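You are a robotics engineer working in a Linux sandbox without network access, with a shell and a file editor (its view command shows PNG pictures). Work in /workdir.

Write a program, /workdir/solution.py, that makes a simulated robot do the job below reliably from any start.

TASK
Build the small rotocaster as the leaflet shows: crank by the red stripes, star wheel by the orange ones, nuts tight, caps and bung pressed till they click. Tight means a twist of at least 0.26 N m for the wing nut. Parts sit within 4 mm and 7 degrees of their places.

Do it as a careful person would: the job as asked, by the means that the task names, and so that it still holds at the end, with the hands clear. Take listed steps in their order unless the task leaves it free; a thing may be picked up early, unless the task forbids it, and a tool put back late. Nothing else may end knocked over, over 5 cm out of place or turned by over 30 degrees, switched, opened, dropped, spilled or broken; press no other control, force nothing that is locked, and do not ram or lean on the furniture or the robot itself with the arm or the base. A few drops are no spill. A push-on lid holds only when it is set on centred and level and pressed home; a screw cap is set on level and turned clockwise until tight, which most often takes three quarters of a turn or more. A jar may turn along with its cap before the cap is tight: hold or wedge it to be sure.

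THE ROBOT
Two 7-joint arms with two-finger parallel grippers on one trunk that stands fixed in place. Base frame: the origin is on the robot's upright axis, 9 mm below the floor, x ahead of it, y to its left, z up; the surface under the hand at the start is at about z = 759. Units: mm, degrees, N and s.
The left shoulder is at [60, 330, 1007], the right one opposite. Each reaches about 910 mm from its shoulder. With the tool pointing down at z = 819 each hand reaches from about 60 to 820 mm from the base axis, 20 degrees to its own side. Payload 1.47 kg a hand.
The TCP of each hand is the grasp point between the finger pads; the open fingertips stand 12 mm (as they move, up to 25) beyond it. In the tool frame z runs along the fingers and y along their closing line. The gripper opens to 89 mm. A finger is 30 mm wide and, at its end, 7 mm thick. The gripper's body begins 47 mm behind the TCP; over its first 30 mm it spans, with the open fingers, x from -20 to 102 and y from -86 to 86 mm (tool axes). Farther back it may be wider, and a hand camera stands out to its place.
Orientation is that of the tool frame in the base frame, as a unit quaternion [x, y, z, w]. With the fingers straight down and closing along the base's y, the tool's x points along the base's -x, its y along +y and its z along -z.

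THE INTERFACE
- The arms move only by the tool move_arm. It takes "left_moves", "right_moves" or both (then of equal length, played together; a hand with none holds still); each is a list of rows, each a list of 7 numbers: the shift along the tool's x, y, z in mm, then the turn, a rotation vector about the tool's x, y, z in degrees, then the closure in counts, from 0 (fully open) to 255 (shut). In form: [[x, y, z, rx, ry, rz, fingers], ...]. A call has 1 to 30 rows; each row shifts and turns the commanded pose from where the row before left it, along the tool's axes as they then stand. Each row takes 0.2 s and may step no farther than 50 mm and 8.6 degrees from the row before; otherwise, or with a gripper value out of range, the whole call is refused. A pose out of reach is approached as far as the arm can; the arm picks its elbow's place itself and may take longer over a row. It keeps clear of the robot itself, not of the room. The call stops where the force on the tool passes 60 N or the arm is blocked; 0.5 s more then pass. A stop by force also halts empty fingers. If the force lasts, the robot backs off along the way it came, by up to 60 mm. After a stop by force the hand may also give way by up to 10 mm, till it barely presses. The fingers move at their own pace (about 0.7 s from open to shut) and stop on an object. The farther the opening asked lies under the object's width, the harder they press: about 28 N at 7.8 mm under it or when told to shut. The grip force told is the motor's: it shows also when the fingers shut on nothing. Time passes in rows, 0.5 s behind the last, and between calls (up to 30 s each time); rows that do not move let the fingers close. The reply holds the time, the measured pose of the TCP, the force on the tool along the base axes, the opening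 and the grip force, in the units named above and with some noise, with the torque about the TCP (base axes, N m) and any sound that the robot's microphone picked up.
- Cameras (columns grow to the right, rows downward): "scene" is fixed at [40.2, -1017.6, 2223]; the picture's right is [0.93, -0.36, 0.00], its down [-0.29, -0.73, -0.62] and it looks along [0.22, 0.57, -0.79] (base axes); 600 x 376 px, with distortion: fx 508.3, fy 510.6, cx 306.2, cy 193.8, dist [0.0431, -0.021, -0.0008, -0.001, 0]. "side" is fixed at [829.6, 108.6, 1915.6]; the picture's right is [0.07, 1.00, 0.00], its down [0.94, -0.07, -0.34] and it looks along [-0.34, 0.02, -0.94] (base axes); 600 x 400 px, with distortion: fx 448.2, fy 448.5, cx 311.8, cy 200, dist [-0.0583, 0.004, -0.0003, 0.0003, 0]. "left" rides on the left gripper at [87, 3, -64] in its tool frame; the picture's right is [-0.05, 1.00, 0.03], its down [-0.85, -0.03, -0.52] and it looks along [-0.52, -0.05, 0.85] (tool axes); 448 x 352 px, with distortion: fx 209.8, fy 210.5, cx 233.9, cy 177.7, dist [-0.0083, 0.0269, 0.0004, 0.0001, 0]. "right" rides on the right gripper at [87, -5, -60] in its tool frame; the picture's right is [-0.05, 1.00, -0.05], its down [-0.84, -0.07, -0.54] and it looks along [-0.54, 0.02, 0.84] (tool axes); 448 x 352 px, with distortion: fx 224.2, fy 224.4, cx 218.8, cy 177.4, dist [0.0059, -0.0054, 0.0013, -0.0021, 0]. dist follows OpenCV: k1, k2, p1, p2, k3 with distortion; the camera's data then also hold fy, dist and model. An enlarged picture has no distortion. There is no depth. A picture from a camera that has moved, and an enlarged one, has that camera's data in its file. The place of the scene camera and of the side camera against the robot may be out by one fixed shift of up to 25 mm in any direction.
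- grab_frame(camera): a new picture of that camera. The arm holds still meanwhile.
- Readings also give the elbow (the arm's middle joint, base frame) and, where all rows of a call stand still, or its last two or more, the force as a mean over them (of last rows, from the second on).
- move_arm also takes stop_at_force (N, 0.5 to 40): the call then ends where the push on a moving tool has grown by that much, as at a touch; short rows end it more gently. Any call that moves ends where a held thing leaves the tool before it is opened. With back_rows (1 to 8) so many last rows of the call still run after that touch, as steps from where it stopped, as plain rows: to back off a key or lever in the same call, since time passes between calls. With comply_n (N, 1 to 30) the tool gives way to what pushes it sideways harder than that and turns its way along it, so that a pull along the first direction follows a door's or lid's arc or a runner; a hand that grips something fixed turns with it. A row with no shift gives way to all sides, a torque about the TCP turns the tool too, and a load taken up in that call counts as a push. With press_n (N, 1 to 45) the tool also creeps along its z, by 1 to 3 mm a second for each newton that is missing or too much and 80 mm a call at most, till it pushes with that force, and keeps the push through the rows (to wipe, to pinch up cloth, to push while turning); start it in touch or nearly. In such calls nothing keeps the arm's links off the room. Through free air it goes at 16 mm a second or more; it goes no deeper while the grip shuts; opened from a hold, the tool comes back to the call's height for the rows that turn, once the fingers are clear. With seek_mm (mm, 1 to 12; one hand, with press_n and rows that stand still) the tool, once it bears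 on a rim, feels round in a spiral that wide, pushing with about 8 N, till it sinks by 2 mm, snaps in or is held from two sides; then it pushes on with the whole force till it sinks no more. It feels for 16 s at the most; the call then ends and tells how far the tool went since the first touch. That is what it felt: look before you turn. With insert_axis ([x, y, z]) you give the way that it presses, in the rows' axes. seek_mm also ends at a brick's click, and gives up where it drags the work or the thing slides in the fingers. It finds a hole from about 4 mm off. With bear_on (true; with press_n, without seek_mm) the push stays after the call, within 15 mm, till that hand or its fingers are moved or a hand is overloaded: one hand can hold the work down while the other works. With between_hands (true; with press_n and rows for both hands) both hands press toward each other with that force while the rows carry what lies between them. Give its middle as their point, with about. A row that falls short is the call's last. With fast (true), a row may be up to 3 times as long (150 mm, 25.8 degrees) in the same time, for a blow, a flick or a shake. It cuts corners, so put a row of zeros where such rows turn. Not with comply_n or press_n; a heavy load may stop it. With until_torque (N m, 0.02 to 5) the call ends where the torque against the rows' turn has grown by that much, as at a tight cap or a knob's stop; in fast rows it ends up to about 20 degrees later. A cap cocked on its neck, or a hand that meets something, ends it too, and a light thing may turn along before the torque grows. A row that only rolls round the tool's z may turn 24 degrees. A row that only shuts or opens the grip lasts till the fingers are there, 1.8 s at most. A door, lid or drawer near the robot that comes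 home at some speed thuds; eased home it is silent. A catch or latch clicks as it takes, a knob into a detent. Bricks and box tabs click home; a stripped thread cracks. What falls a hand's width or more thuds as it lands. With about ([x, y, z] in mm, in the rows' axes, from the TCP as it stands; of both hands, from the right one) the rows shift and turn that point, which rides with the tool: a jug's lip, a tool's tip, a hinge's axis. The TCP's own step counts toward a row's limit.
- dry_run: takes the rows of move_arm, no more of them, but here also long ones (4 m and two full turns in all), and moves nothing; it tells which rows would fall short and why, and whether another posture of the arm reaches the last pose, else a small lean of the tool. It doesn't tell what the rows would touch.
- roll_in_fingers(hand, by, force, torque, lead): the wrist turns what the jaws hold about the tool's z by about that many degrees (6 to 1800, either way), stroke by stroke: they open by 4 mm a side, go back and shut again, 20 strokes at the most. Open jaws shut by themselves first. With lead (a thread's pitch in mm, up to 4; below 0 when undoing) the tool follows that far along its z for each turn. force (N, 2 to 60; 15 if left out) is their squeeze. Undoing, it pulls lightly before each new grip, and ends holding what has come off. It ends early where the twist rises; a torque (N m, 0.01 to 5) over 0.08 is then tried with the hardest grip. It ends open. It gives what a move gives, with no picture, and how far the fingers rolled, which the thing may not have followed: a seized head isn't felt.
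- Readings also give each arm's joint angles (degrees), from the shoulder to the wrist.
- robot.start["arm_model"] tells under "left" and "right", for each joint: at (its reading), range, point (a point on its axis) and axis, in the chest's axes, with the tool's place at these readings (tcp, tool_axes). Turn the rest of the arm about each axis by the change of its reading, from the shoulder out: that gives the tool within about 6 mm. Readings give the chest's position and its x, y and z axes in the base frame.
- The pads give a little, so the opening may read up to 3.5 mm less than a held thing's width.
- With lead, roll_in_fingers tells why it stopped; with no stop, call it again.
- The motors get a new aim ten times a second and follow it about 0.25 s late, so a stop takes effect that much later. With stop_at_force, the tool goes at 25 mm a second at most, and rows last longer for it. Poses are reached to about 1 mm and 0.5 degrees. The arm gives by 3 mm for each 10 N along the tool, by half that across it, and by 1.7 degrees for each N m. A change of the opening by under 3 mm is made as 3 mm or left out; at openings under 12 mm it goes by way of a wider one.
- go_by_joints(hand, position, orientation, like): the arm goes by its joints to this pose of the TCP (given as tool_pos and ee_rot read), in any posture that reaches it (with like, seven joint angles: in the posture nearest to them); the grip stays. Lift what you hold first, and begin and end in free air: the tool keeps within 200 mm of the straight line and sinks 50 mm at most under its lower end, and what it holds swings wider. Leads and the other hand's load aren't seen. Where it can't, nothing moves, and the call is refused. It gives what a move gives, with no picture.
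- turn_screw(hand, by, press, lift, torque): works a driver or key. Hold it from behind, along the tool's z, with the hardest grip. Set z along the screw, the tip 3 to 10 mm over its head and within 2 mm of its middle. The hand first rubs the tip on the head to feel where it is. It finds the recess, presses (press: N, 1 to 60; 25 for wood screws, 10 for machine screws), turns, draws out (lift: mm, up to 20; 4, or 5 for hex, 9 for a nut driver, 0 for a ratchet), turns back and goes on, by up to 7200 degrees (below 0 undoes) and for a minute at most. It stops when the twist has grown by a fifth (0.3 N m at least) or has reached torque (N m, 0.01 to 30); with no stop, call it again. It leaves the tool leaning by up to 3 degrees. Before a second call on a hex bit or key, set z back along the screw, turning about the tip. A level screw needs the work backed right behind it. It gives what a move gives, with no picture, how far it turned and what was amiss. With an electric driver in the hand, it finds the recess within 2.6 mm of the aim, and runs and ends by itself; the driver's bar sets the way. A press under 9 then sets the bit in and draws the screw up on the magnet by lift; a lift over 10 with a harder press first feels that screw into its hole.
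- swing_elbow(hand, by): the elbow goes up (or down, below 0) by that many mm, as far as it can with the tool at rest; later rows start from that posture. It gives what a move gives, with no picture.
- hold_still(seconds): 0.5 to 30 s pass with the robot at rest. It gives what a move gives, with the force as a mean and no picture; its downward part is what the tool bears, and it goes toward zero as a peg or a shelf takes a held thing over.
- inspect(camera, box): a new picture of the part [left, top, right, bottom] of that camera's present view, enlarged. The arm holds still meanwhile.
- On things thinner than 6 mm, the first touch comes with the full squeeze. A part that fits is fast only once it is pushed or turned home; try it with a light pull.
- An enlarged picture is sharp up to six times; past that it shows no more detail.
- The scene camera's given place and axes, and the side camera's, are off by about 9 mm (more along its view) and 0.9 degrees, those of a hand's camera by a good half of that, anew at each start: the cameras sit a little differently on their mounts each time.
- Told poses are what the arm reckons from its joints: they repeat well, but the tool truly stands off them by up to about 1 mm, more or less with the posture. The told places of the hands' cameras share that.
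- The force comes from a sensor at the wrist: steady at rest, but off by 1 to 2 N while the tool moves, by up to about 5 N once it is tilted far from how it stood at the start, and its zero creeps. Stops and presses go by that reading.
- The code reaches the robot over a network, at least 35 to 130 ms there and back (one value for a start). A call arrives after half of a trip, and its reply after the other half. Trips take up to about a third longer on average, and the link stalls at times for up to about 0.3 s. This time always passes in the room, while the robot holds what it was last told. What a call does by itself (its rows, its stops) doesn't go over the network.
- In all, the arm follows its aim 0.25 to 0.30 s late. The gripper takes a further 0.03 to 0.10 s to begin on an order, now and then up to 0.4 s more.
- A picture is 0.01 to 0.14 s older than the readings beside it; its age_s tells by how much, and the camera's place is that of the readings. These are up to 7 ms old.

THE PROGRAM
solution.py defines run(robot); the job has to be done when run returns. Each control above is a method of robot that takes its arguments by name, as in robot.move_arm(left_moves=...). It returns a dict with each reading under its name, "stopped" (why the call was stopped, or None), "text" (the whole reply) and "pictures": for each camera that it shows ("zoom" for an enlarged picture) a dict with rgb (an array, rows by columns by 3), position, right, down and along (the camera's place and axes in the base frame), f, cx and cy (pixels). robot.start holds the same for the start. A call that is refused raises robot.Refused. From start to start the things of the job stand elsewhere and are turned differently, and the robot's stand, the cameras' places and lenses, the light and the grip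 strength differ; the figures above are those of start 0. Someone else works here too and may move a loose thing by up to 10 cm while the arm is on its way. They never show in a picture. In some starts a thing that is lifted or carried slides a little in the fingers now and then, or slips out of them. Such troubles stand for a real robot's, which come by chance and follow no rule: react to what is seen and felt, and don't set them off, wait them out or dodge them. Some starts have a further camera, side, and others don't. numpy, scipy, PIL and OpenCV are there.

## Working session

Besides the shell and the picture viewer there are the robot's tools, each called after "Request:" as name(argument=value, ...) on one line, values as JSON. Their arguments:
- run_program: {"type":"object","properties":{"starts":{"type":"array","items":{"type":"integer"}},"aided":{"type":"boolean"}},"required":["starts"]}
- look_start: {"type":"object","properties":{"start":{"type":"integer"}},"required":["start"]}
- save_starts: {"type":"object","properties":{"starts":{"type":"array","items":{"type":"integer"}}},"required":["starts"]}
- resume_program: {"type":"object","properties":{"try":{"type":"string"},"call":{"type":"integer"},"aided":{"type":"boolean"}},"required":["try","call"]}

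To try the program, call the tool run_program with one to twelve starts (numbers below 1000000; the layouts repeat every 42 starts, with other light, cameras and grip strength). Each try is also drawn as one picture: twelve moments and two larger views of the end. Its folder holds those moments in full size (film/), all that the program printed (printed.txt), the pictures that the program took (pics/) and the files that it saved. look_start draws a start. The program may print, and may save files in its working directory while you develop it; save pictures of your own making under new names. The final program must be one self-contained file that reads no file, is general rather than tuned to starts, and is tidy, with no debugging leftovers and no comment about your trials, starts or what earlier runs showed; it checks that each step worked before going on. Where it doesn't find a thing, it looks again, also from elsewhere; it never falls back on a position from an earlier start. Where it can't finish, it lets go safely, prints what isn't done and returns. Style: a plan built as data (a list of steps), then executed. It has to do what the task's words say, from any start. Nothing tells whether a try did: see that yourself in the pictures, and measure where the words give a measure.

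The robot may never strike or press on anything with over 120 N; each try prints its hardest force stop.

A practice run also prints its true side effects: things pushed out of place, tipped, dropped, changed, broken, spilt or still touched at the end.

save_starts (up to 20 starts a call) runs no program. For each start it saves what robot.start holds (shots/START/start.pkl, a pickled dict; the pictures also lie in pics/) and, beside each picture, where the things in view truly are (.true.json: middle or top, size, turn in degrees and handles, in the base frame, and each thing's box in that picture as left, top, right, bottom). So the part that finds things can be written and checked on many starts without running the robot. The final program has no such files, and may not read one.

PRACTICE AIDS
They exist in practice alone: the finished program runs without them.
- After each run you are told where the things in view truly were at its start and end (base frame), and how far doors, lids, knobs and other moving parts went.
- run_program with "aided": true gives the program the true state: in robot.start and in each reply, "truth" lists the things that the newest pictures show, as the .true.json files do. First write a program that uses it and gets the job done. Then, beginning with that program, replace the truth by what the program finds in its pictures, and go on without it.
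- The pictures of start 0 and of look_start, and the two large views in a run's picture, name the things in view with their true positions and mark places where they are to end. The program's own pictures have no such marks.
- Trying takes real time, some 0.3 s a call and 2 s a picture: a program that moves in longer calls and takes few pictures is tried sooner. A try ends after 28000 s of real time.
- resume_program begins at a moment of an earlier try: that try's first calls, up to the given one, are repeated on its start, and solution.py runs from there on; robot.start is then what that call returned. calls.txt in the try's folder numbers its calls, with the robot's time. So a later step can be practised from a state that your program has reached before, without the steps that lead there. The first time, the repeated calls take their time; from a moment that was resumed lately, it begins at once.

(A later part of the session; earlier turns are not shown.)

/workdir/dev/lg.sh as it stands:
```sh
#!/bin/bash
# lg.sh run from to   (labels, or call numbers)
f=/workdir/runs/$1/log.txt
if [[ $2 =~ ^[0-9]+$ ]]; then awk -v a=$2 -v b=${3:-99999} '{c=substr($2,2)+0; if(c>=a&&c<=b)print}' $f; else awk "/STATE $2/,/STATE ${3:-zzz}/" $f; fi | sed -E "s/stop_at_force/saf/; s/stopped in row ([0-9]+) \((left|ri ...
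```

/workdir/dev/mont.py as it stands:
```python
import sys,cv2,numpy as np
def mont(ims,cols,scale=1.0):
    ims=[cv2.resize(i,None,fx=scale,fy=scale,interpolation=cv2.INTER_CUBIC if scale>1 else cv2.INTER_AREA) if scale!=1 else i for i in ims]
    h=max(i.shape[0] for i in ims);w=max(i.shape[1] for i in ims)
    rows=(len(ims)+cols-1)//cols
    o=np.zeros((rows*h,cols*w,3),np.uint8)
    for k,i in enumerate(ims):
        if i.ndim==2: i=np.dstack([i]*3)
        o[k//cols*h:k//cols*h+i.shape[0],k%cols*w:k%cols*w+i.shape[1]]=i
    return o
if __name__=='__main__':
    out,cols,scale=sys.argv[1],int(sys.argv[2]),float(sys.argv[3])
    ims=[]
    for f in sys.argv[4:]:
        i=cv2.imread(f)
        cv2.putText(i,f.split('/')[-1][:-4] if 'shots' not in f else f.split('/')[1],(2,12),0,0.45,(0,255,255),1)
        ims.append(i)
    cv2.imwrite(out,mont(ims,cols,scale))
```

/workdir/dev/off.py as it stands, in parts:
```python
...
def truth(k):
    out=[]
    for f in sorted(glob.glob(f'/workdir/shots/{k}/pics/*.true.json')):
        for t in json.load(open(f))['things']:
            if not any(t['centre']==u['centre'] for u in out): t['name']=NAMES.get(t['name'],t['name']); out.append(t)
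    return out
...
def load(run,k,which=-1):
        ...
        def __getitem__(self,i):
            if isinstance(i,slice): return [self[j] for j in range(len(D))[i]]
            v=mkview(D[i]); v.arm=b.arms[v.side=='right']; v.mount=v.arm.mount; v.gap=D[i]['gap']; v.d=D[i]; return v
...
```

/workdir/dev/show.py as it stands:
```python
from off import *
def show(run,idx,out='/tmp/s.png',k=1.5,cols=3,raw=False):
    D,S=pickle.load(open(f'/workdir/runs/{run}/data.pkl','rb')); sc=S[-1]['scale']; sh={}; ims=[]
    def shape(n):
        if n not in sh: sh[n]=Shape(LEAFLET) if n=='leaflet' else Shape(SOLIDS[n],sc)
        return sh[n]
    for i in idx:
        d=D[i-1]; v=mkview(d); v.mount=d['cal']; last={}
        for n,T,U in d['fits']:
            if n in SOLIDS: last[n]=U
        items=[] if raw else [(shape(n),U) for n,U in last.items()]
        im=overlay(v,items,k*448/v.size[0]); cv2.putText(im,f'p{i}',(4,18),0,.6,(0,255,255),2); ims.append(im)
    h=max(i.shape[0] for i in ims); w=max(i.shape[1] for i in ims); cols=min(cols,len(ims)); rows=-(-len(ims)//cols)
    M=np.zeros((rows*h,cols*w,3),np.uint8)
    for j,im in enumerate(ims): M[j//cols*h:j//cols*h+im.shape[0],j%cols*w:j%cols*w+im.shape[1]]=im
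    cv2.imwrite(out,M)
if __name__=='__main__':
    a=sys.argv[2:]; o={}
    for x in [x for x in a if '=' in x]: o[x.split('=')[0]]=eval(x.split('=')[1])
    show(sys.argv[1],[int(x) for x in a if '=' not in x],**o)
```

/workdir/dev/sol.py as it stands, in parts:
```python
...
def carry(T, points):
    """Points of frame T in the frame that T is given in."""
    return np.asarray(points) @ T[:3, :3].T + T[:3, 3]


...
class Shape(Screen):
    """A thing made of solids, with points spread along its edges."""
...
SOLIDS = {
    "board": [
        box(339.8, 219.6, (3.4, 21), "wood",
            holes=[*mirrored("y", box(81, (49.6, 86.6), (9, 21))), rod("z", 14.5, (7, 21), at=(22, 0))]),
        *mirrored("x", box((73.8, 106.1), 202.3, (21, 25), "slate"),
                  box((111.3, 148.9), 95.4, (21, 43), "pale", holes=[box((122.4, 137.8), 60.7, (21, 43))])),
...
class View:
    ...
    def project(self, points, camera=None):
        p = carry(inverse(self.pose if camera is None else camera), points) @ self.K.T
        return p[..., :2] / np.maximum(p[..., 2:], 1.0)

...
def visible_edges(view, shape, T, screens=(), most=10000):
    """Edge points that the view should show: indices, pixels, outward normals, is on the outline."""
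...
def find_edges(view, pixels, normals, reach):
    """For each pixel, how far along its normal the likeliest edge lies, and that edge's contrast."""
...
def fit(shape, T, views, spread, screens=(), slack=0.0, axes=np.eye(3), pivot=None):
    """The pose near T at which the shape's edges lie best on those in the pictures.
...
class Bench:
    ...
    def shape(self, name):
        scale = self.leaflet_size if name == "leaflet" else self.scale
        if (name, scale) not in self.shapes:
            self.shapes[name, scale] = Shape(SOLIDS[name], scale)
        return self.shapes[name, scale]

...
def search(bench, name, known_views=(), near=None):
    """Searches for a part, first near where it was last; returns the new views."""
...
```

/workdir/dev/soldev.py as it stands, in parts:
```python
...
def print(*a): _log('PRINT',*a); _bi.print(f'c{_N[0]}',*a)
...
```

```bash
cd /workdir/dev; python3 show.py 026_start10 121 122 123 124 125 126 k=1.1; ./lg.sh 026_start10 541 570; grep -h "SHORT" -B6 ../runs/026_start{6,7,8,9,10}/log.txt ../runs/025_start{2,5}/log.txt | grep -E "hand (crank|star)|SHORT" | grep -A1 -E "crank|star" | grep -v "^--" | awk '{print $2,$4,$5}' | paste - - | column -c 200
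```

```text
[c541 p127] sight blue cap [-.1 -.1 -.] [. -. -.2] sup .92
[c548 p128] hand blue cap [-.7 -.5 .4] [. .9 .] sup .88
[c549 p129] sight outer frame [-.7 -2.1 -.] [-. -. .1] sup .84
[c553 p130] hand blue cap [. . .1] [-. .2 .] sup .88
[c553 p130] host outer frame [-.5 -.2 .3] [-. . .1] sup .91
[c555 p130] r {saf: 3} TOUCH [541. -.9 906.8] F [-.8 . .9] M [.01 -.08 .03] g 37.1
[c556 p130] r {p5} {heard: snap} [541.2 -.6 905.7] F [-.6 .6 4.9] M [.05 .03 .03] g 37.1
[c556 p130] SHORT .24
[c557 p130] r {p1} [540.8 -1. 905.8] F [-.4 .6 .6] M [.06 -.07 .03] g 37.1
[c559 p131] hand blue cap [-.5 -. .3] [-. -.3 .] sup .87
[c559 p131] host outer frame [-.6 -.1 -.1] [-. . .] sup .79
[c559 p131] (state)
[c563 p132] host outer frame [-.1 -.1 -.1] [. -. -.1] sup .87
[c563 p132] CHECK [-. .4 .5 2.1 .8 -.6]
[c563 p132] == STATE plain-side frame cap
[c563 p132] take blue cap right 2.14 [0, 0] w 36.76 [641. -368. 749.]
[c565 p133] sight blue cap [-.6 -.7 .] [. -. .5] sup .91bash: column: command not found
```

View /tmp/s.png

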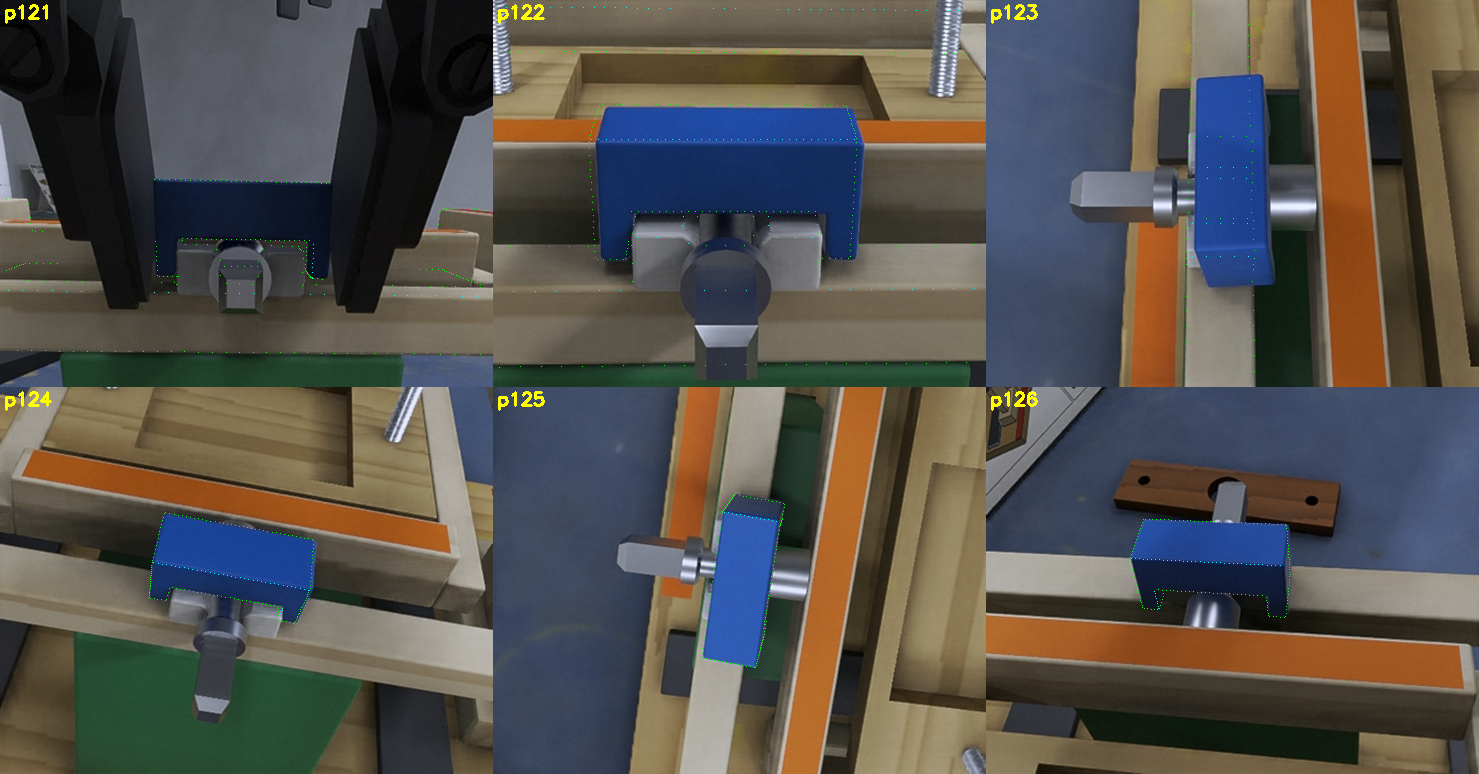

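```bash
cd /workdir; dev/lg.sh 026_start6 845 915 | grep -v TOUCH; echo; dev/lg.sh 026_start7 150 345 | grep -E "hand|host|SHORT|PRINT|take|sight" | cut -c1-90 | head -70
```

```text
[c845 p166] host outer frame [.4 .7 .] [-. . .3] sup .78
[c845 p166] CHECK [-.7 .2 1.2 .2 .4 -.4]
[c845 p166] == STATE crank
[c845 p166] take crank right .5 [0, 0] w 18.59 [281. -581. 760.]
[c848 p167] sight crank [.2 .1 -.] [. -. .8] sup .7
[c858 p168] hand crank [-1.2 -.4 .] [. -.1 -.1] sup .65
[c859 p169] sight outer frame [.7 1. .] [-. -. .2] sup .81
[c859 p169] PRINT crank: the crank has shifted too far in the fingers
[c861 p169] set_down [257. -88. 766.]
[c864 p170] hand crank [.4 .2 .2] [-. -.2 .1] sup .66
[c870 p170] (state)
[c870 p170] take crank right 1.71 [0, 0] w 18.59 [286. -114. 760.]
[c872 p171] sight crank [-.8 .9 .] [-. . -.8] sup .7
[c878 p173] go_b r
[c879 p174] examine crank .59 [285. -114.7 760.1] [.02 -. 1.]
[c879 p174] take crank right 2.21 [1, 0] w 18.59 [285. -115. 760.]
[c881 p175] sight crank [-. .1 .] [. . -.4] sup .66
[c888 p176] hand crank [-.5 -. -.2] [.2 .6 -.1] sup .87
[c889 p177] sight outer frame [-.4 .6 .] [. . -.4] sup .73
[c889 p177] PRINT crank: the crank has shifted too far in the fingers
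[c891 p177] set_down [257. -88. 766.]
[c893 p178] hand crank [. . -.1] [-.1 -.1 -.] sup .82
[c899 p178] (state)
[c899 p178] take crank left 2.87 [0, 0] w 18.59 [285. -115. 760.]
[c901 p178] go_b r
[c904 p179] sight crank [.1 .1 .] [-. -. .1] sup .72
[c911 p180] hand crank [-.5 -.2 -.] [.1 -.2 -.2] sup .64
[c912 p181] sight outer frame [-.6 -.1 .] [. . .3] sup .83

[c150 p46] hand rest [-. . -.3] [-.1 .4 -.] sup .96
[c150 p46] host board [-.8 .2 -.6] [-. -. -.1] sup .87
[c156 p46] SHORT -.43
[c159 p47] hand rest [.1 -. -.1] [. .3 -.] sup .84
[c159 p47] host board [-1. .2 -.6] [-. -. -.] sup .86
[c163 p48] host board [-.3 .4 .6] [. . -.] sup .9
[c163 p48] take upright left 2.08 [15, 15] w 14.1 [666. -42. 817.]
[c165 p49] sight upright [.6 -.5 .2] [-.1 -. .2] sup .88
[c174 p50] hand upright [-.5 . -.7] [-.1 -.1 .] sup .79
[c175 p51] sight board [.3 .7 .1] [. . -.1] sup .84
[c179 p52] hand upright [1.3 -.1 .1] [.1 .3 -.] sup .84
[c179 p52] host board [-1.1 . 1.4] [. . .1] sup .95
[c185 p52] SHORT 32.34
[c189 p53] hand upright [.2 .1 .] [-.3 .1 -.] sup .87
[c189 p53] host board [-.6 -. 1.6] [. . .1] sup .83
[c193 p53] SHORT 32.53
[c197 p54] hand upright [-. . -.2] [. -.3 -.] sup .86
[c197 p54] host board [-1. .2 1.4] [. . .1] sup .95
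[c203 p54] SHORT 33.47
[c207 p55] hand upright [-.1 . -.3] [-. -.5 -.] sup .86
[c207 p55] host board [-1.1 .2 1.3] [. . .1] sup .96
[c210 p55] SHORT 2.43
[c214 p56] hand upright [.2 -.1 -.1] [.1 -.1 -.] sup .88
[c214 p56] host board [-1.4 -. 1.3] [. . .1] sup .95
[c220 p56] SHORT 33.69
[c224 p57] hand upright [-.1 .1 -.1] [-.2 -.2 -.] sup .88
[c224 p57] host board [-1.2 . 1.4] [. . .1] sup .95
[c238 p57] SHORT 2.54
[c242 p58] hand upright [-. -. -.] [-. -.1 .] sup .87
[c242 p58] host board [-1.1 .1 1.4] [. . .1] sup .95
[c248 p58] SHORT 34.65
[c252 p59] hand upright [-.3 . -.2] [-.1 -.5 -.] sup .88
[c252 p59] host board [-1.5 .3 1.2] [. . .1] sup .94
[c261 p59] SHORT 2.79
[c265 p60] hand upright [-.1 -. -.] [.1 -.1 .] sup .86
[c265 p60] host board [-1.1 .1 1.5] [. . .1] sup .94
[c268 p60] SHORT 34.04
[c272 p61] hand upright [-.1 -. -.1] [.1 -.2 .] sup .85
[c272 p61] host board [-1.3 .1 1.4] [-. . .1] sup .95
[c278 p61] SHORT 2.53
[c282 p62] hand upright [-.8 -.1 -.3] [.2 -.6 .] sup .86
[c282 p62] host board [-1.8 .2 1.1] [. . .1] sup .9
[c288 p62] SHORT 34.16
[c292 p63] hand upright [-.5 .1 -.3] [-.2 -.7 -.] sup .83
[c292 p63] host board [-1.2 . 1.3] [. . .1] sup .94
[c300 p63] SHORT 2.55
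[c303 p63] PRINT red-side upright: the upright wont go in
[c307 p64] hand upright [-8.2 .3 20.4] [. -2.4 -.1] sup .69
[c320 p67] take upright left .08 [0, 0] w 14.1 [345. 74. 810.]
[c323 p68] sight upright [3.2 -.3 .] [-. -. .2] sup .8
[c331 p69] hand upright [-.7 .4 .2] [-.1 .1 .1] sup .79
[c332 p70] sight board [.9 -.6 .] [-. -. .] sup .88
[c336 p71] hand upright [1.2 -.4 -.1] [-. -. -.] sup .8
[c336 p71] host board [-.9 -.2 1.2] [-. . .] sup .93
[c339 p71] SHORT 1.39
[c342 p72] hand upright [1.6 -.2 -.1] [.3 .4 -.1] sup .74
[c342 p72] host board [-1. -.2 .8] [-. . .] sup .88
```

```bash
cd /workdir/dev; cat > shorts.py <<'EOF'
import sys,glob,re,collections
T=collections.defaultdict(dict); cols=[]
for pat in sys.argv[1:]:
  for f in sorted(glob.glob(f'/workdir/runs/{pat}/log.txt')):
    lab=None; k=f.split('/')[-2]
    for l in open(f):
        if 'surveyed' in l: cols.append((k,l.split('surveyed')[1].split()[0]))
        if '== STATE' in l: lab=l.split('STATE')[1].strip()
        if 'SHORT' in l: T[lab].setdefault(k,[]).append(float(l.split()[-1]))
cols.sort(key=lambda c:c[1])
print(' '*16,*[f"{k.split('start')[1]+':'+s:>9}" for k,s in cols])
for lab,d in T.items():
    print(f"{lab.replace('-side','')[:16]:16}",*[f"{(f'({len(d[k])})' if len(d[k])>1 else '')+f'{d[k][-1]:.1f}':>9}" if k in d else ' '*9 for k,s in cols])
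EOF
python3 shorts.py '024*' '025*' '026_start[16789]*'; python3 show.py 026_start7 52 55 71 72 k=1.5 cols=2
```

```text
                    3:0.93    3:0.93    7:0.94   10:0.95    5:0.97    8:0.97    2:0.98    9:1.03    6:1.04    6:1.04    1:1.07
peg               (84)13.8       0.7       0.5       0.6       0.5       1.0       0.8       0.2       0.8       1.0       0.2
orange rest                     -0.8      -0.6      -0.4       0.5       0.3       0.9   (7)-0.8      -0.8      -0.4   (3)-1.0
plain rest                      -0.1      -0.4      -0.5      -0.5       1.2   (3)-1.2   (7)-0.8    (6)1.6       1.6    (4)1.5
red upright                   (2)1.7   (13)1.4       1.5       1.5       1.3       1.3   (2)-1.2       1.1   (3)-3.3       1.1
plain upright                    1.0       1.5       1.1      -0.7       1.3    (2)1.6       0.9       1.6       1.3       1.0
outer frame                      0.2       0.8      -0.0       0.5       0.4       0.3       0.6       0.1      -0.4       0.4
inner frame                     -0.4      -0.2       0.1       0.1      -0.5      -0.1      -0.4      -0.4       0.2      -0.5
red upright's ca                 0.4       0.3       0.2      -2.0      -1.1      -1.9      -0.0   (13)1.3  (21)-0.9      -0.8
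plain upright's                 -0.7      -1.1      -0.4      -0.1      -3.3      -0.7       1.2       0.8       1.5      -0.3
orange frame cap                 1.2    (2)1.1    (2)0.2       1.2       1.4       2.0       0.9                 0.9       0.9
plain frame cap                  0.9       1.5      -0.1       1.8       1.7       2.1       2.8                 1.2       1.5
crank                           -5.3      -5.8      -2.1      -4.9      -5.2       0.2      -2.7                -6.2      -4.1
star wheel                      -6.2      -3.2      -5.2      -3.7      -1.4      -2.4      -3.2                -3.6      -5.0
lower mould                     -0.1      -0.0      -0.1      -0.3      -0.1       0.2      -0.3                -0.2       0.3
upper mould                      0.7       0.1       0.2      -0.1       0.4       0.7       0.7                 0.9       0.6
batten                          -0.8       0.8       0.8       0.3    (2)0.3       0.2       0.8                 0.3       0.6
first wing nut                   5.8       7.1       5.8       6.3       5.2       5.5       7.2                 5.1       6.3
second wing nut                            7.3       6.2       5.9       4.8       5.4       7.2                 5.1       6.3
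bung                                       6.6    (4)6.1    (3)6.0    (4)6.2    (4)7.2    (4)7.3              (4)6.9       7.3
```

View /tmp/s.png

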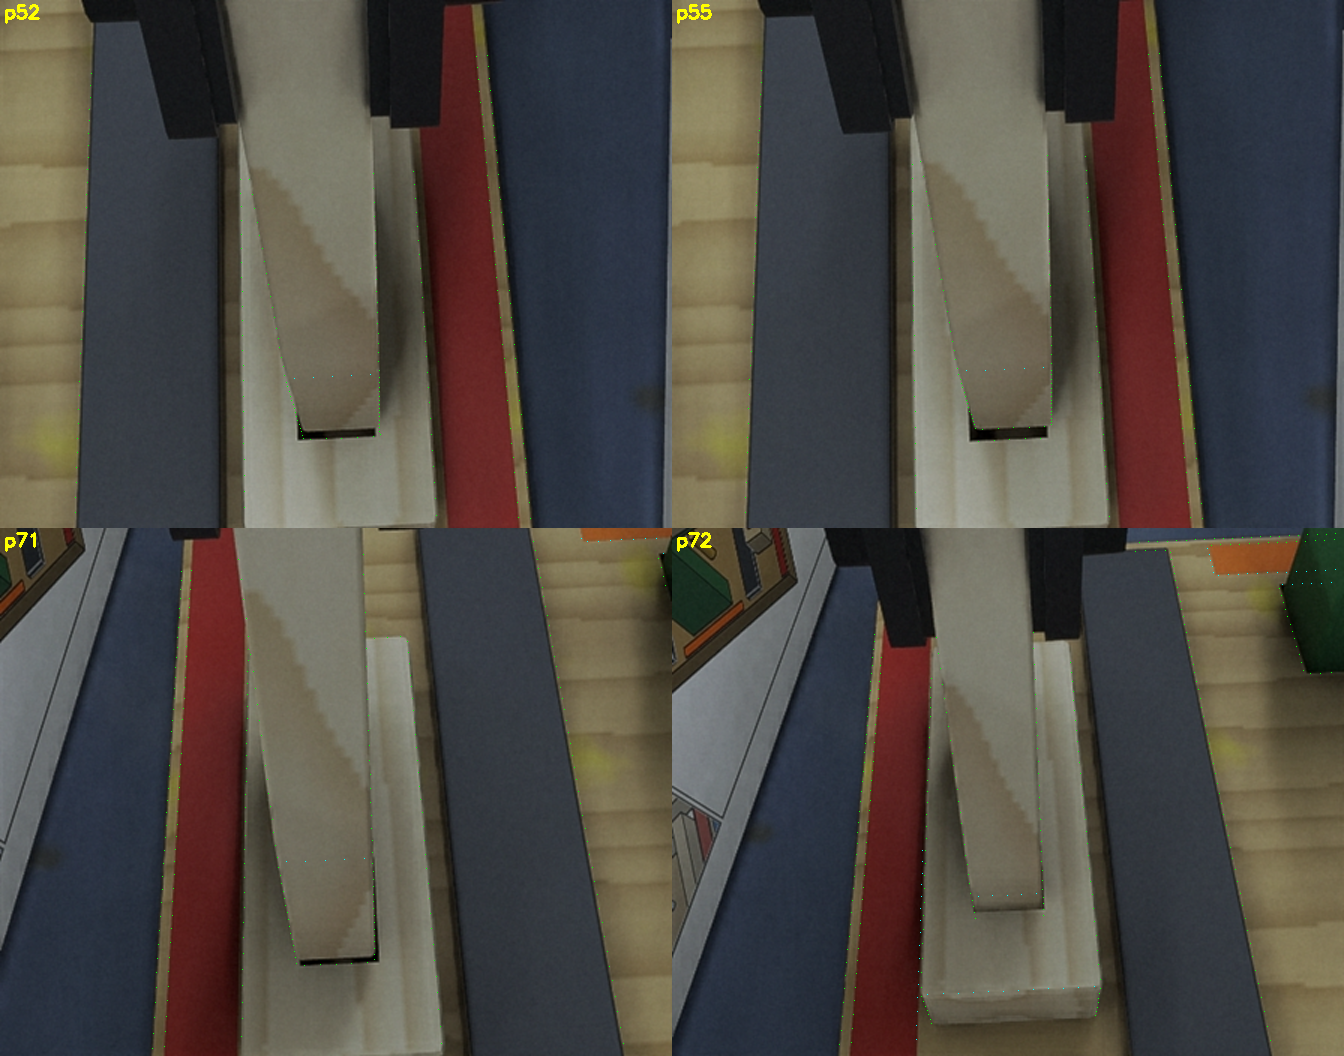

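```bash
cd /workdir; for k in 10 9; do dev/lg.sh 026_start$k bung end | grep -vE "p1\}|go_b" | cut -c1-120; done; cd dev; python3 show.py 026_start10 194 195 196 198 199 200 k=1.1
```

```text
[c1039 p191] == STATE bung
[c1039 p191] take bung right 3.94 [7, 8] w 17.14 [766. -474. 777.]
[c1042 p192] sight bung [-.3 -1.3 -.] [-.1 -. .6] sup .87
[c1049 p193] hand bung [.5 -.4 -1.] [-.1 -. -.] sup .86
[c1050 p194] sight upper mould [1.1 -.3 .1] [-. -. .2] sup .84
[c1054 p195] hand bung [.5 -. -.6] [-.1 -.2 -.] sup .86
[c1054 p195] host upper mould [-.1 .1 .] [-.1 .3 .1] sup .89
[c1056 p195] r {saf: 3} TOUCH [507. 77.5 961.7] F [-.7 .5 .6] M [-.09 -.11 .05] g 16.8
[c1057 p195] r {p7} [507. 77.3 961.6] F [-1.8 .1 8.5] M [-.1 . .05] g 16.8
[c1057 p195] SHORT 11.47
[c1061 p196] hand bung [.3 . -.3] [-.1 -.1 -.] sup .87
[c1061 p196] host upper mould [. .4 .2] [-.1 .3 .1] sup .93
[c1064 p196] r {saf: 3} TOUCH [506.7 77.5 961.8] F [-.4 .7 .8] M [-.13 -.07 .05] g 16.8
[c1065 p196] r {p7} [507. 77.8 961.7] F [-1.9 -.6 8.4] M [-.12 -.01 .04] g 16.8
[c1065 p196] SHORT 12.1
[c1069 p197] hand bung [.1 . -.1] [-. -.1 -.] sup .9
[c1069 p197] host upper mould [-.1 .2 -.] [-.1 .3 .1] sup .89
[c1071 p197] r {saf: 3} TOUCH [506.9 79.1 961.7] F [-.5 .5 .4] M [-.09 -.09 .05] g 16.8
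[c1072 p197] r {p7} [507.3 79.3 961.7] F [-2. -1.1 8.5] M [-.07 -.04 .06] g 16.8
[c1072 p197] SHORT 12.0
[c1076 p198] hand bung [-. -. -.] [-. -.2 -.] sup .87
[c1076 p198] host upper mould [. .3 -.2] [-. .3 .] sup .87
[c1081 p198] r {saf: 3} TOUCH [506.8 77. 957.8] F [-.1 .7 .4] M [-.05 -.09 .05] g 16.8
[c1082 p198] r {p7} [507.2 77. 956.4] F [-1.8 -.8 6.1] M [-.18 . .04] g 16.8
[c1085 p198] r {saf: 3} TOUCH [507. 76.9 956.4] F [-.8 .5 .3] M [-.11 -.09 .06] g 16.8
[c1086 p198] r {p7} [507.5 77.2 956.] F [-2.8 -1.2 8.3] M [-.21 -.01 .05] g 16.8
[c1086 p198] SHORT 6.13
[c1089 p199] hand bung [. -. -.] [. -. .] sup .82
[c1089 p199] host upper mould [-.5 -.4 -.5] [.1 .4 .] sup .85
[c1089 p199] (state)
[c1093 p200] host upper mould [-.8 -.3 -.3] [.2 .4 .2] sup .86
[c1093 p200] CHECK [-.3 -.7 6.5 .9 -.4 .]
[c1098 p200] r {p11} [507.5 72.7 962.7] F [-1.2 -1. 11.2] M [-.17 -.06 .03] g .0
[c1099 p200] r {p19} {heard: snap} [507.9 72.9 960.] F [-4. -4.1 20.] M [-.21 . .04] g .0
[c1105 p201] host upper mould [.5 -.7 .3] [. .1 .] sup .93
[c1105 p201] CHECK [-.1 .1 2.2 -2.1 1.2 -.]
[c1107 p201] (state)
[c1108 p201] PRINT The rotocaster is built.
[c1108 p201] == STATE end
[c1178 p202] == STATE bung
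[c1178 p202] take bung right 3.79 [0, 0] w 18.62 [757. -357. 792.]
[c1181 p203] sight bung [.4 . -.] [. . .5] sup .82
[c1189 p204] hand bung [1.3 -. -1.1] [-.1 .4 .] sup .89
[c1190 p205] sight upper mould [-2.5 -1.2 -.] [-. -. .1] sup .87
[c1194 p206] hand bung [.4 . -.4] [-. -.1 .] sup .83
[c1194 p206] host upper mould [.4 .5 -.9] [-. -. .1] sup .67
[c1198 p206] r {saf: 3} TOUCH [408.3 157.1 989.] F [. .8 .5] M [-.15 .01 .] g 18.4
[c1199 p206] r {p8} [408.3 157.6 988.8] F [-.9 -1.1 8.8] M [-.25 -.03 -.02] g 18.4
[c1199 p206] SHORT 11.11
[c1203 p207] hand bung [.1 -. -.1] [-. -.2 .] sup .84
[c1203 p207] host upper mould [.5 .5 -1.] [. . .1] sup .75
[c1205 p207] r {saf: 3} TOUCH [408.1 157.4 988.8] F [.2 .7 .5] M [-.15 .04 .] g 18.4
[c1206 p207] r {p8} [408. 157.8 988.7] F [.3 .9 8.2] M [-.14 -.05 .] g 18.4
[c1206 p207] SHORT 11.1
[c1210 p208] hand bung [. . -.1] [. -.2 .] sup .86
[c1210 p208] host upper mould [.3 .6 -.9] [-. . .2] sup .66
[c1212 p208] r {saf: 3} TOUCH [408.7 157.2 988.9] F [.2 .9 .7] M [-.18 .03 .] g 18.4
[c1213 p208] r {p8} [409. 157.8 988.9] F [-.9 -.2 7.4] M [-.22 .03 -.01] g 18.4
[c1213 p208] SHORT 11.39
[c1217 p209] hand bung [. -. -.] [. -.1 .] sup .84
[c1217 p209] host upper mould [.3 .4 -.8] [-. . .1] sup .85
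[c1222 p209] r {saf: 3} TOUCH [407.4 156.8 985.8] F [.4 1.3 1.1] M [-.14 .01 .] g 18.4
[c1223 p209] r {p8} [407. 156.9 984.7] F [.9 .7 7.2] M [-.17 .01 .] g 18.4
[c1226 p209] r {saf: 3} TOUCH [407.1 157.2 985.7] F [.2 .8 1.3] M [-.15 .01 .] g 18.4
[c1227 p209] r {p8} [407.2 157.5 984.5] F [.8 1.8 7.] M [-.11 -.01 .] g 18.4
[c1230 p209] r {saf: 3} TOUCH [407.3 157.4 985.7] F [.4 .7 1.2] M [-.15 .03 .] g 18.4
[c1231 p209] r {p8} [407.3 157.6 984.6] F [-.4 .4 7.2] M [-.15 .06 .] g 18.4
[c1234 p209] r {saf: 3} TOUCH [407.6 157.8 985.8] F [.3 .8 1.2] M [-.13 . -.01] g 18.4
[c1235 p209] r {p8} [407.4 157.9 984.5] F [-.9 -.4 7.6] M [-.17 .08 .] g 18.4
[c1238 p209] r {saf: 3} TOUCH [407.7 158. 985.7] F [.4 .8 1.4] M [-.14 .01 .] g 18.4
[c1239 p209] r {p8} [407.8 158.6 984.8] F [-.4 -1.2 7.7] M [-.2 .05 .] g 18.4
[c1242 p209] r {saf: 3} TOUCH [407.6 158.4 985.3] F [.5 1. 1.2] M [-.14 .03 .] g 18.4
[c1243 p209] r {p8} [407.6 158.8 984.6] F [-.8 -1.7 7.7] M [-.23 .08 .] g 18.4
[c1246 p209] r {saf: 3} TOUCH [407.6 158.9 985.6] F [.5 .9 1.4] M [-.17 .03 .] g 18.4
[c1247 p209] r {p8} [407.6 158.9 984.7] F [-.7 -1.8 8.1] M [-.26 .07 -.01] g 18.4
[c1247 p209] SHORT 7.35
[c1250 p210] hand bung [-.1 -. -.] [.1 -.1 .] sup .87
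[c1250 p210] host upper mould [-. .7 -.8] [. .1 .2] sup .84
[c1250 p210] (state)
[c1254 p211] host upper mould [.1 .8 -1.1] [.1 . .1] sup .86
[c1254 p211] CHECK [.3 -1.5 9.6 .1 .4 -.]
[c1262 p211] r {saf: 4} TOUCH [407.1 157. 997.4] F [.2 .6 1.2] M [-.14 .03 .] g .0
[c1263 p211] r {p11} [407.4 157.2 996.6] F [-.9 -1.8 12.] M [-.24 .08 .01] g .0
[c1264 p211] r {p19} [407.3 156.8 996.4] F [-1.9 -2.7 20.1] M [-.3 .1 .] g .0
[c1265 p211] r {p27} [407.3 156.7 996.2] F [-3.1 -4.5 27.5] M [-.33 .11 .] g .0
[c1266 p211] r {p35} [407.1 156.5 995.9] F [-4.3 -6. 36.3] M [-.32 .17 .03] g .0
[c1267 p211] r {p44} {heard: snap} [406.8 156.2 990.2] F [-5.2 -8.2 45.] M [-.46 .19 .01] g .0
[c1273 p212] host upper mould [-.3 .9 -.1] [-. -. -.] sup .92
[c1273 p212] CHECK [.2 . 2. -1.9 .4 .]
[c1275 p212] (state)
[c1277 p212] PRINT The rotocaster is built.
[c1277 p212] == STATE end
```

View /tmp/s.png

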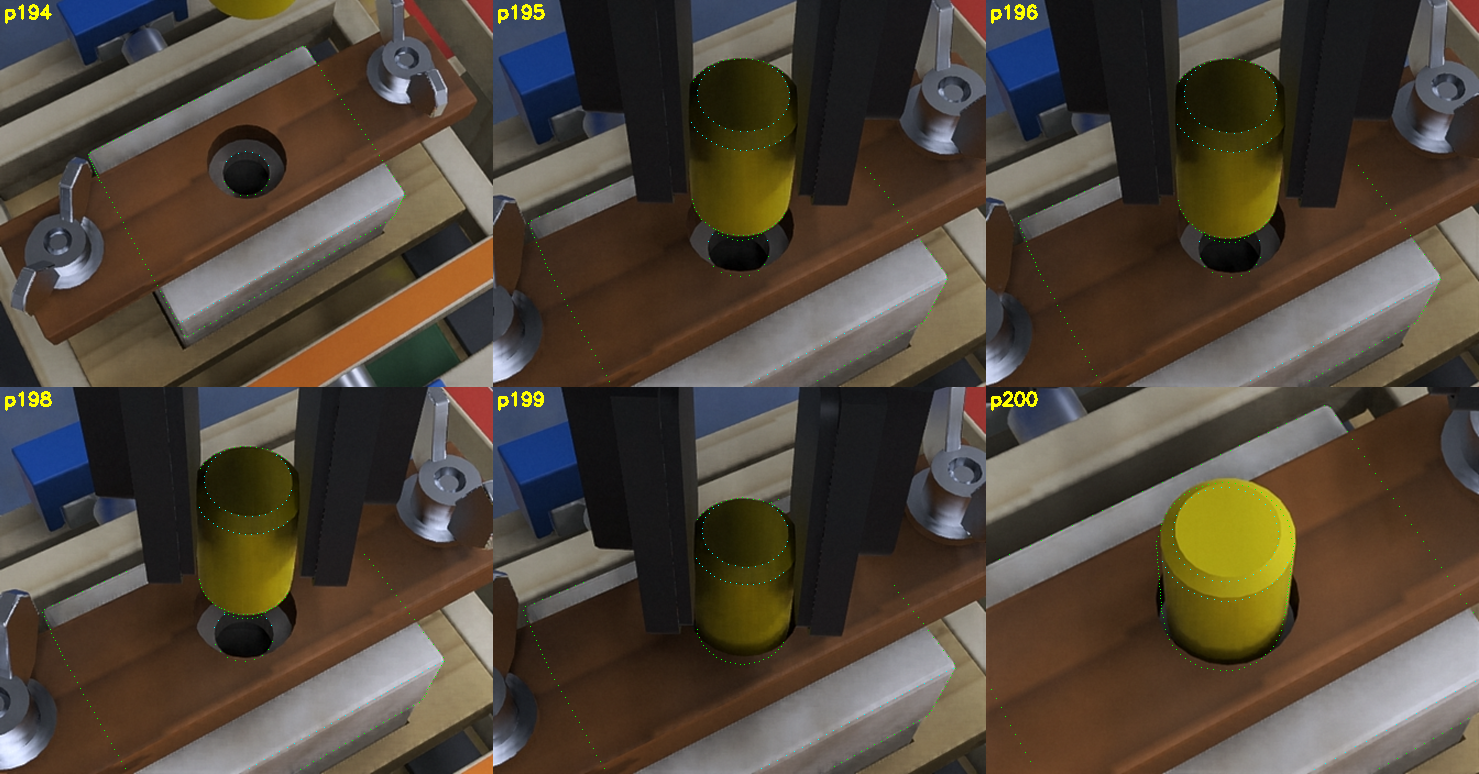

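```bash
cd /workdir/dev; ls ../runs/026_start9; cat > drift.py <<'EOF'
import sys,glob,re,collections,numpy as np
np.set_printoptions(precision=1,suppress=True,linewidth=200)
T=collections.defaultdict(list)
vec=lambda l:np.array(re.findall(r'\[([^\]]*)\]',l)[1].split(),float)
for pat in sys.argv[1:]:
  for f in sorted(glob.glob(f'/workdir/runs/{pat}/log.txt')):
    h=None
    for l in open(f):
        if '  take ' in l: h=[]; part=re.search('take (.*) (left|right)',l).group(1)
        elif h is None: continue
        elif ' hand ' in l and 'sup' in l: h.append(vec(l))
        elif ' host ' in l: o=vec(l)
        elif 'SHORT' in l:
            if len(h)==2 and np.abs(h).max()<4: T[part].append(np.r_[h[0],h[1],o])
            h=None
for p,v in T.items(): v=np.array(v); print(f'{p:12}',len(v),'check',v[:,:3].mean(0),'sum',(v[:,:3]+v[:,3:6]).mean(0),'+-',(v[:,:3]+v[:,3:6]).std(0),'host',v[:,6:].mean(0),'+-',v[:,6:].std(0))
EOF
python3 drift.py '024_start1' '025*' '026_start[16789]*'; python3 -c "
from off import *
import collections
D=collections.defaultdict(list)
for k in range(20):
    tr=truth(k); s=tr[0]['size'][0]/340; z=tr[0]['foot_top_z'][0]
    for t in tr: D[t['name']].append(np.r_[t['size'],np.array(t['foot_top_z'])-z]/s)
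for n,v in D.items(): print(n,len(v),np.mean(v,0),np.ptp(Shape(SOLIDS[n]).vertices,axis=0) if n in SOLIDS else '')
"
```

```text
calls.txt
data.pkl
film
film.png
log.txt
pics
printed.txt
solution.py
start.pkl
states.pkl
texts.txt
peg          10 check [ 0.7 -0.1 -0.9] sum [ 0.8 -0.1 -0.9] +- [0.4 0.2 0.1] host [ 0.1 -0.1 -0.2] +- [0.4 0.3 0.2]
rest         20 check [-0.3  0.1  0.3] sum [-0.2  0.1  0.5] +- [0.5 0.4 0.7] host [-0.2  0.   0.3] +- [0.6 0.2 0.9]
upright      20 check [-0.2 -0.1  0.2] sum [-0.1 -0.1  0.2] +- [0.7 0.4 0.9] host [-0.7 -0.1  1.1] +- [0.3 0.3 0.3]
outer frame  10 check [-0.3  0.1  0.5] sum [-0.3  0.1  0.7] +- [0.3 0.2 0.4] host [0.1 0.1 0.3] +- [0.4 0.2 0.2]
black cap    22 check [-0. -0.  0.] sum [-0.1 -0.1  0.1] +- [0.9 0.3 0.6] host [-0.1 -0.  -0.3] +- [0.4 0.4 0.5]
blue cap     19 check [ 0.1 -0.1 -0. ] sum [-0.4 -0.1  0.5] +- [1.5 0.5 1.3] host [-0.1 -0.1 -0.3] +- [0.4 0.3 0.6]
crank        9 check [-0.6  0.   0.2] sum [-0.7  0.1  0.2] +- [0.4 0.4 0.5] host [-0.4 -0.  -0.5] +- [0.7 0.4 0.3]
star wheel   9 check [-0.1 -0.  -0.2] sum [-0.1 -0.  -0.2] +- [0.6 0.3 0.5] host [ 0.1 -0.2 -0.1] +- [0.6 0.2 0.3]
lower mould  9 check [-0.1 -0.  -0.3] sum [-0.1 -0.  -0.3] +- [0.2 0.2 0.2] host [ 0.7 -0.  -0.3] +- [0.7 0.3 0.3]
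batten       9 check [ 0.1 -0.  -0. ] sum [ 0.1  0.  -0.1] +- [0.5 0.2 0.6] host [-0.1 -0.  -0.3] +- [0.5 0.2 0.2]
wing nut     17 check [-0.2 -0.1  0. ] sum [-0.3 -0.1  0.2] +- [0.4 0.3 0.7] host [ 0.1 -0.1 -0.1] +- [0.2 0.2 0.3]
bung         8 check [ 0.7 -0.1 -0.9] sum [ 1.1 -0.1 -1.4] +- [0.3 0.2 0.3] host [ 0.1 -0.  -0.5] +- [0.4 0.2 0.3]
inner frame  9 check [-0.1  0.  -0.1] sum [-0.1  0.  -0.1] +- [0.3 0.3 0.3] host [ 0.   0.1 -0.1] +- [0.3 0.2 0.2]
upper mould  8 check [-0.1  0.   0. ] sum [-0.1  0.   0. ] +- [0.4 0.3 0.2] host [-0.1  0.1  0.3] +- [0.4 0.4 0.4]
board 20 [340.   220.17  43.     0.    43.15] [339.8 219.6  39.6]
upright 40 [ 59.98  15.15 141.75   8.12 150.02] [ 60.  15. 142.]
rest 40 [ 80.07  35.93 118.78   0.   118.78] [ 79.6  35.6 118.6]
peg 20 [14.15 13.55 47.13  0.   47.13] [14.08 14.08 47.  ]
outer frame 20 [303.14 170.2   27.95   0.    28.04] [302.  170.2  27.9]
inner frame 20 [150.12 197.16  69.1    0.    69.15] [150.4 197.   69. ]
star wheel 20 [43.2  14.15 43.2   5.54 47.31] [42.4 14.  42.4]
crank 20 [54.01 71.1  18.09  0.   18.28] [52.8  70.3  17.91]
lower mould 20 [70.1  54.01 26.95  0.   27.1 ] [69.8 53.8 27. ]
upper mould 20 [70.1  54.01 22.07  0.05 22.23] [69.8 53.8 21.8]
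batten 20 [128.09  31.99  10.01   0.    10.11] [128.  32.  10.]
blue cap 31 [38.87 14.16 20.06  0.   14.75] [38.6 14.2 19.8]
black cap 29 [38.86 14.14 20.1   0.03 15.33] [38.6 14.2 19.8]
```

```bash
cd /workdir/dev; cat > resid.py <<'EOF'
from off import *
import collections
name,load_name=sys.argv[1:3]; R=collections.defaultdict(list)
for r,k in [(26,6),(26,7),(26,8),(26,9),(26,10),(25,2),(25,3),(25,5),(24,1)]:
    b,V=load(r,k,'peg'); sh=b.shape(name); n=0; last=-9
    for i in range(len(V)):
        d=list.__getitem__(V,i); f={x[0]:x for x in d['fits']}
        if name in f and load_name in f and d['hold'] is not None:
            if i>last+1:
                v=V[i]; sc=[(b.shape(m),f[m][2] if m==load_name and np.linalg.norm((T-f[m][2])[:3,3])<300 and np.linalg.norm((T-f[m][2])[:2,3])<60 else T) for m,T in d['things'] if m!=name]
                T=fit(sh,f[name][1],[v],[1,1,.01,.01,.01,.3],sc,3)
                idx,px,nn,o=visible_edges(v,sh,T,sc); off,c=find_edges(v,px,nn,3)
                g=np.linalg.norm(carry(T,sh.points[idx])-v.eye,axis=1)/v.K[0,0]
                for e in set(sh.index[idx]):
                    m=(sh.index[idx]==e)&(c>3)
                    if m.sum()>5:
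                        p=sh.points[sh.index==e].mean(0)/b.scale; t=np.abs(sh.tangents[idx[m][0]]).argmax(); ax=[Y,X,X][t]*np.sign(p@[Y,X,X][t])
                        P=sh.points[idx[m]]; s=((v.project(carry(T,P+ax*.1))-px[m])*nn[m]).sum(1)*10
                        R[tuple(np.abs(p).round(1)),'xyz'[t]].append(np.median(off[m]/s))
            last=i
for key,v in sorted(R.items()):
    if len(v)>3: print([float(x) for x in key[0]],key[1],len(v),round(np.median(v),2),round(np.std(v),2))
EOF
python3 resid.py board upright; echo;  python3 resid.py board rest
```

```text
[40.5, 68.1, 21.0] y 5 -0.01 0.22
[73.9, 0.0, 24.9] y 6 0.63 0.19
[74.0, 0.0, 24.8] y 12 0.66 0.12
[111.4, 0.0, 42.9] y 6 -0.06 0.12
[111.5, 0.0, 42.8] y 12 -0.05 0.15
[130.1, 30.4, 43.0] x 6 0.0 0.06
[130.1, 47.5, 42.8] x 5 0.01 0.02
[148.7, 0.0, 42.8] y 12 0.04 0.09
[148.8, 0.0, 42.9] y 6 0.04 0.12
[167.1, 0.0, 21.1] y 7 -0.01 0.05
[169.7, 0.0, 20.8] y 12 -0.05 0.06
[169.8, 0.0, 20.9] y 6 -0.08 0.03

[0.0, 106.2, 21.1] x 6 -0.03 0.03
[0.0, 109.6, 20.8] x 12 0.01 0.02
[0.0, 109.7, 20.9] x 6 0.02 0.03
[40.5, 68.1, 21.0] y 15 0.01 0.07
[73.9, 0.0, 24.9] y 4 -0.16 1.56
[74.0, 0.0, 24.8] y 7 -2.07 0.24
[105.9, 0.0, 24.8] y 4 0.76 0.47
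```

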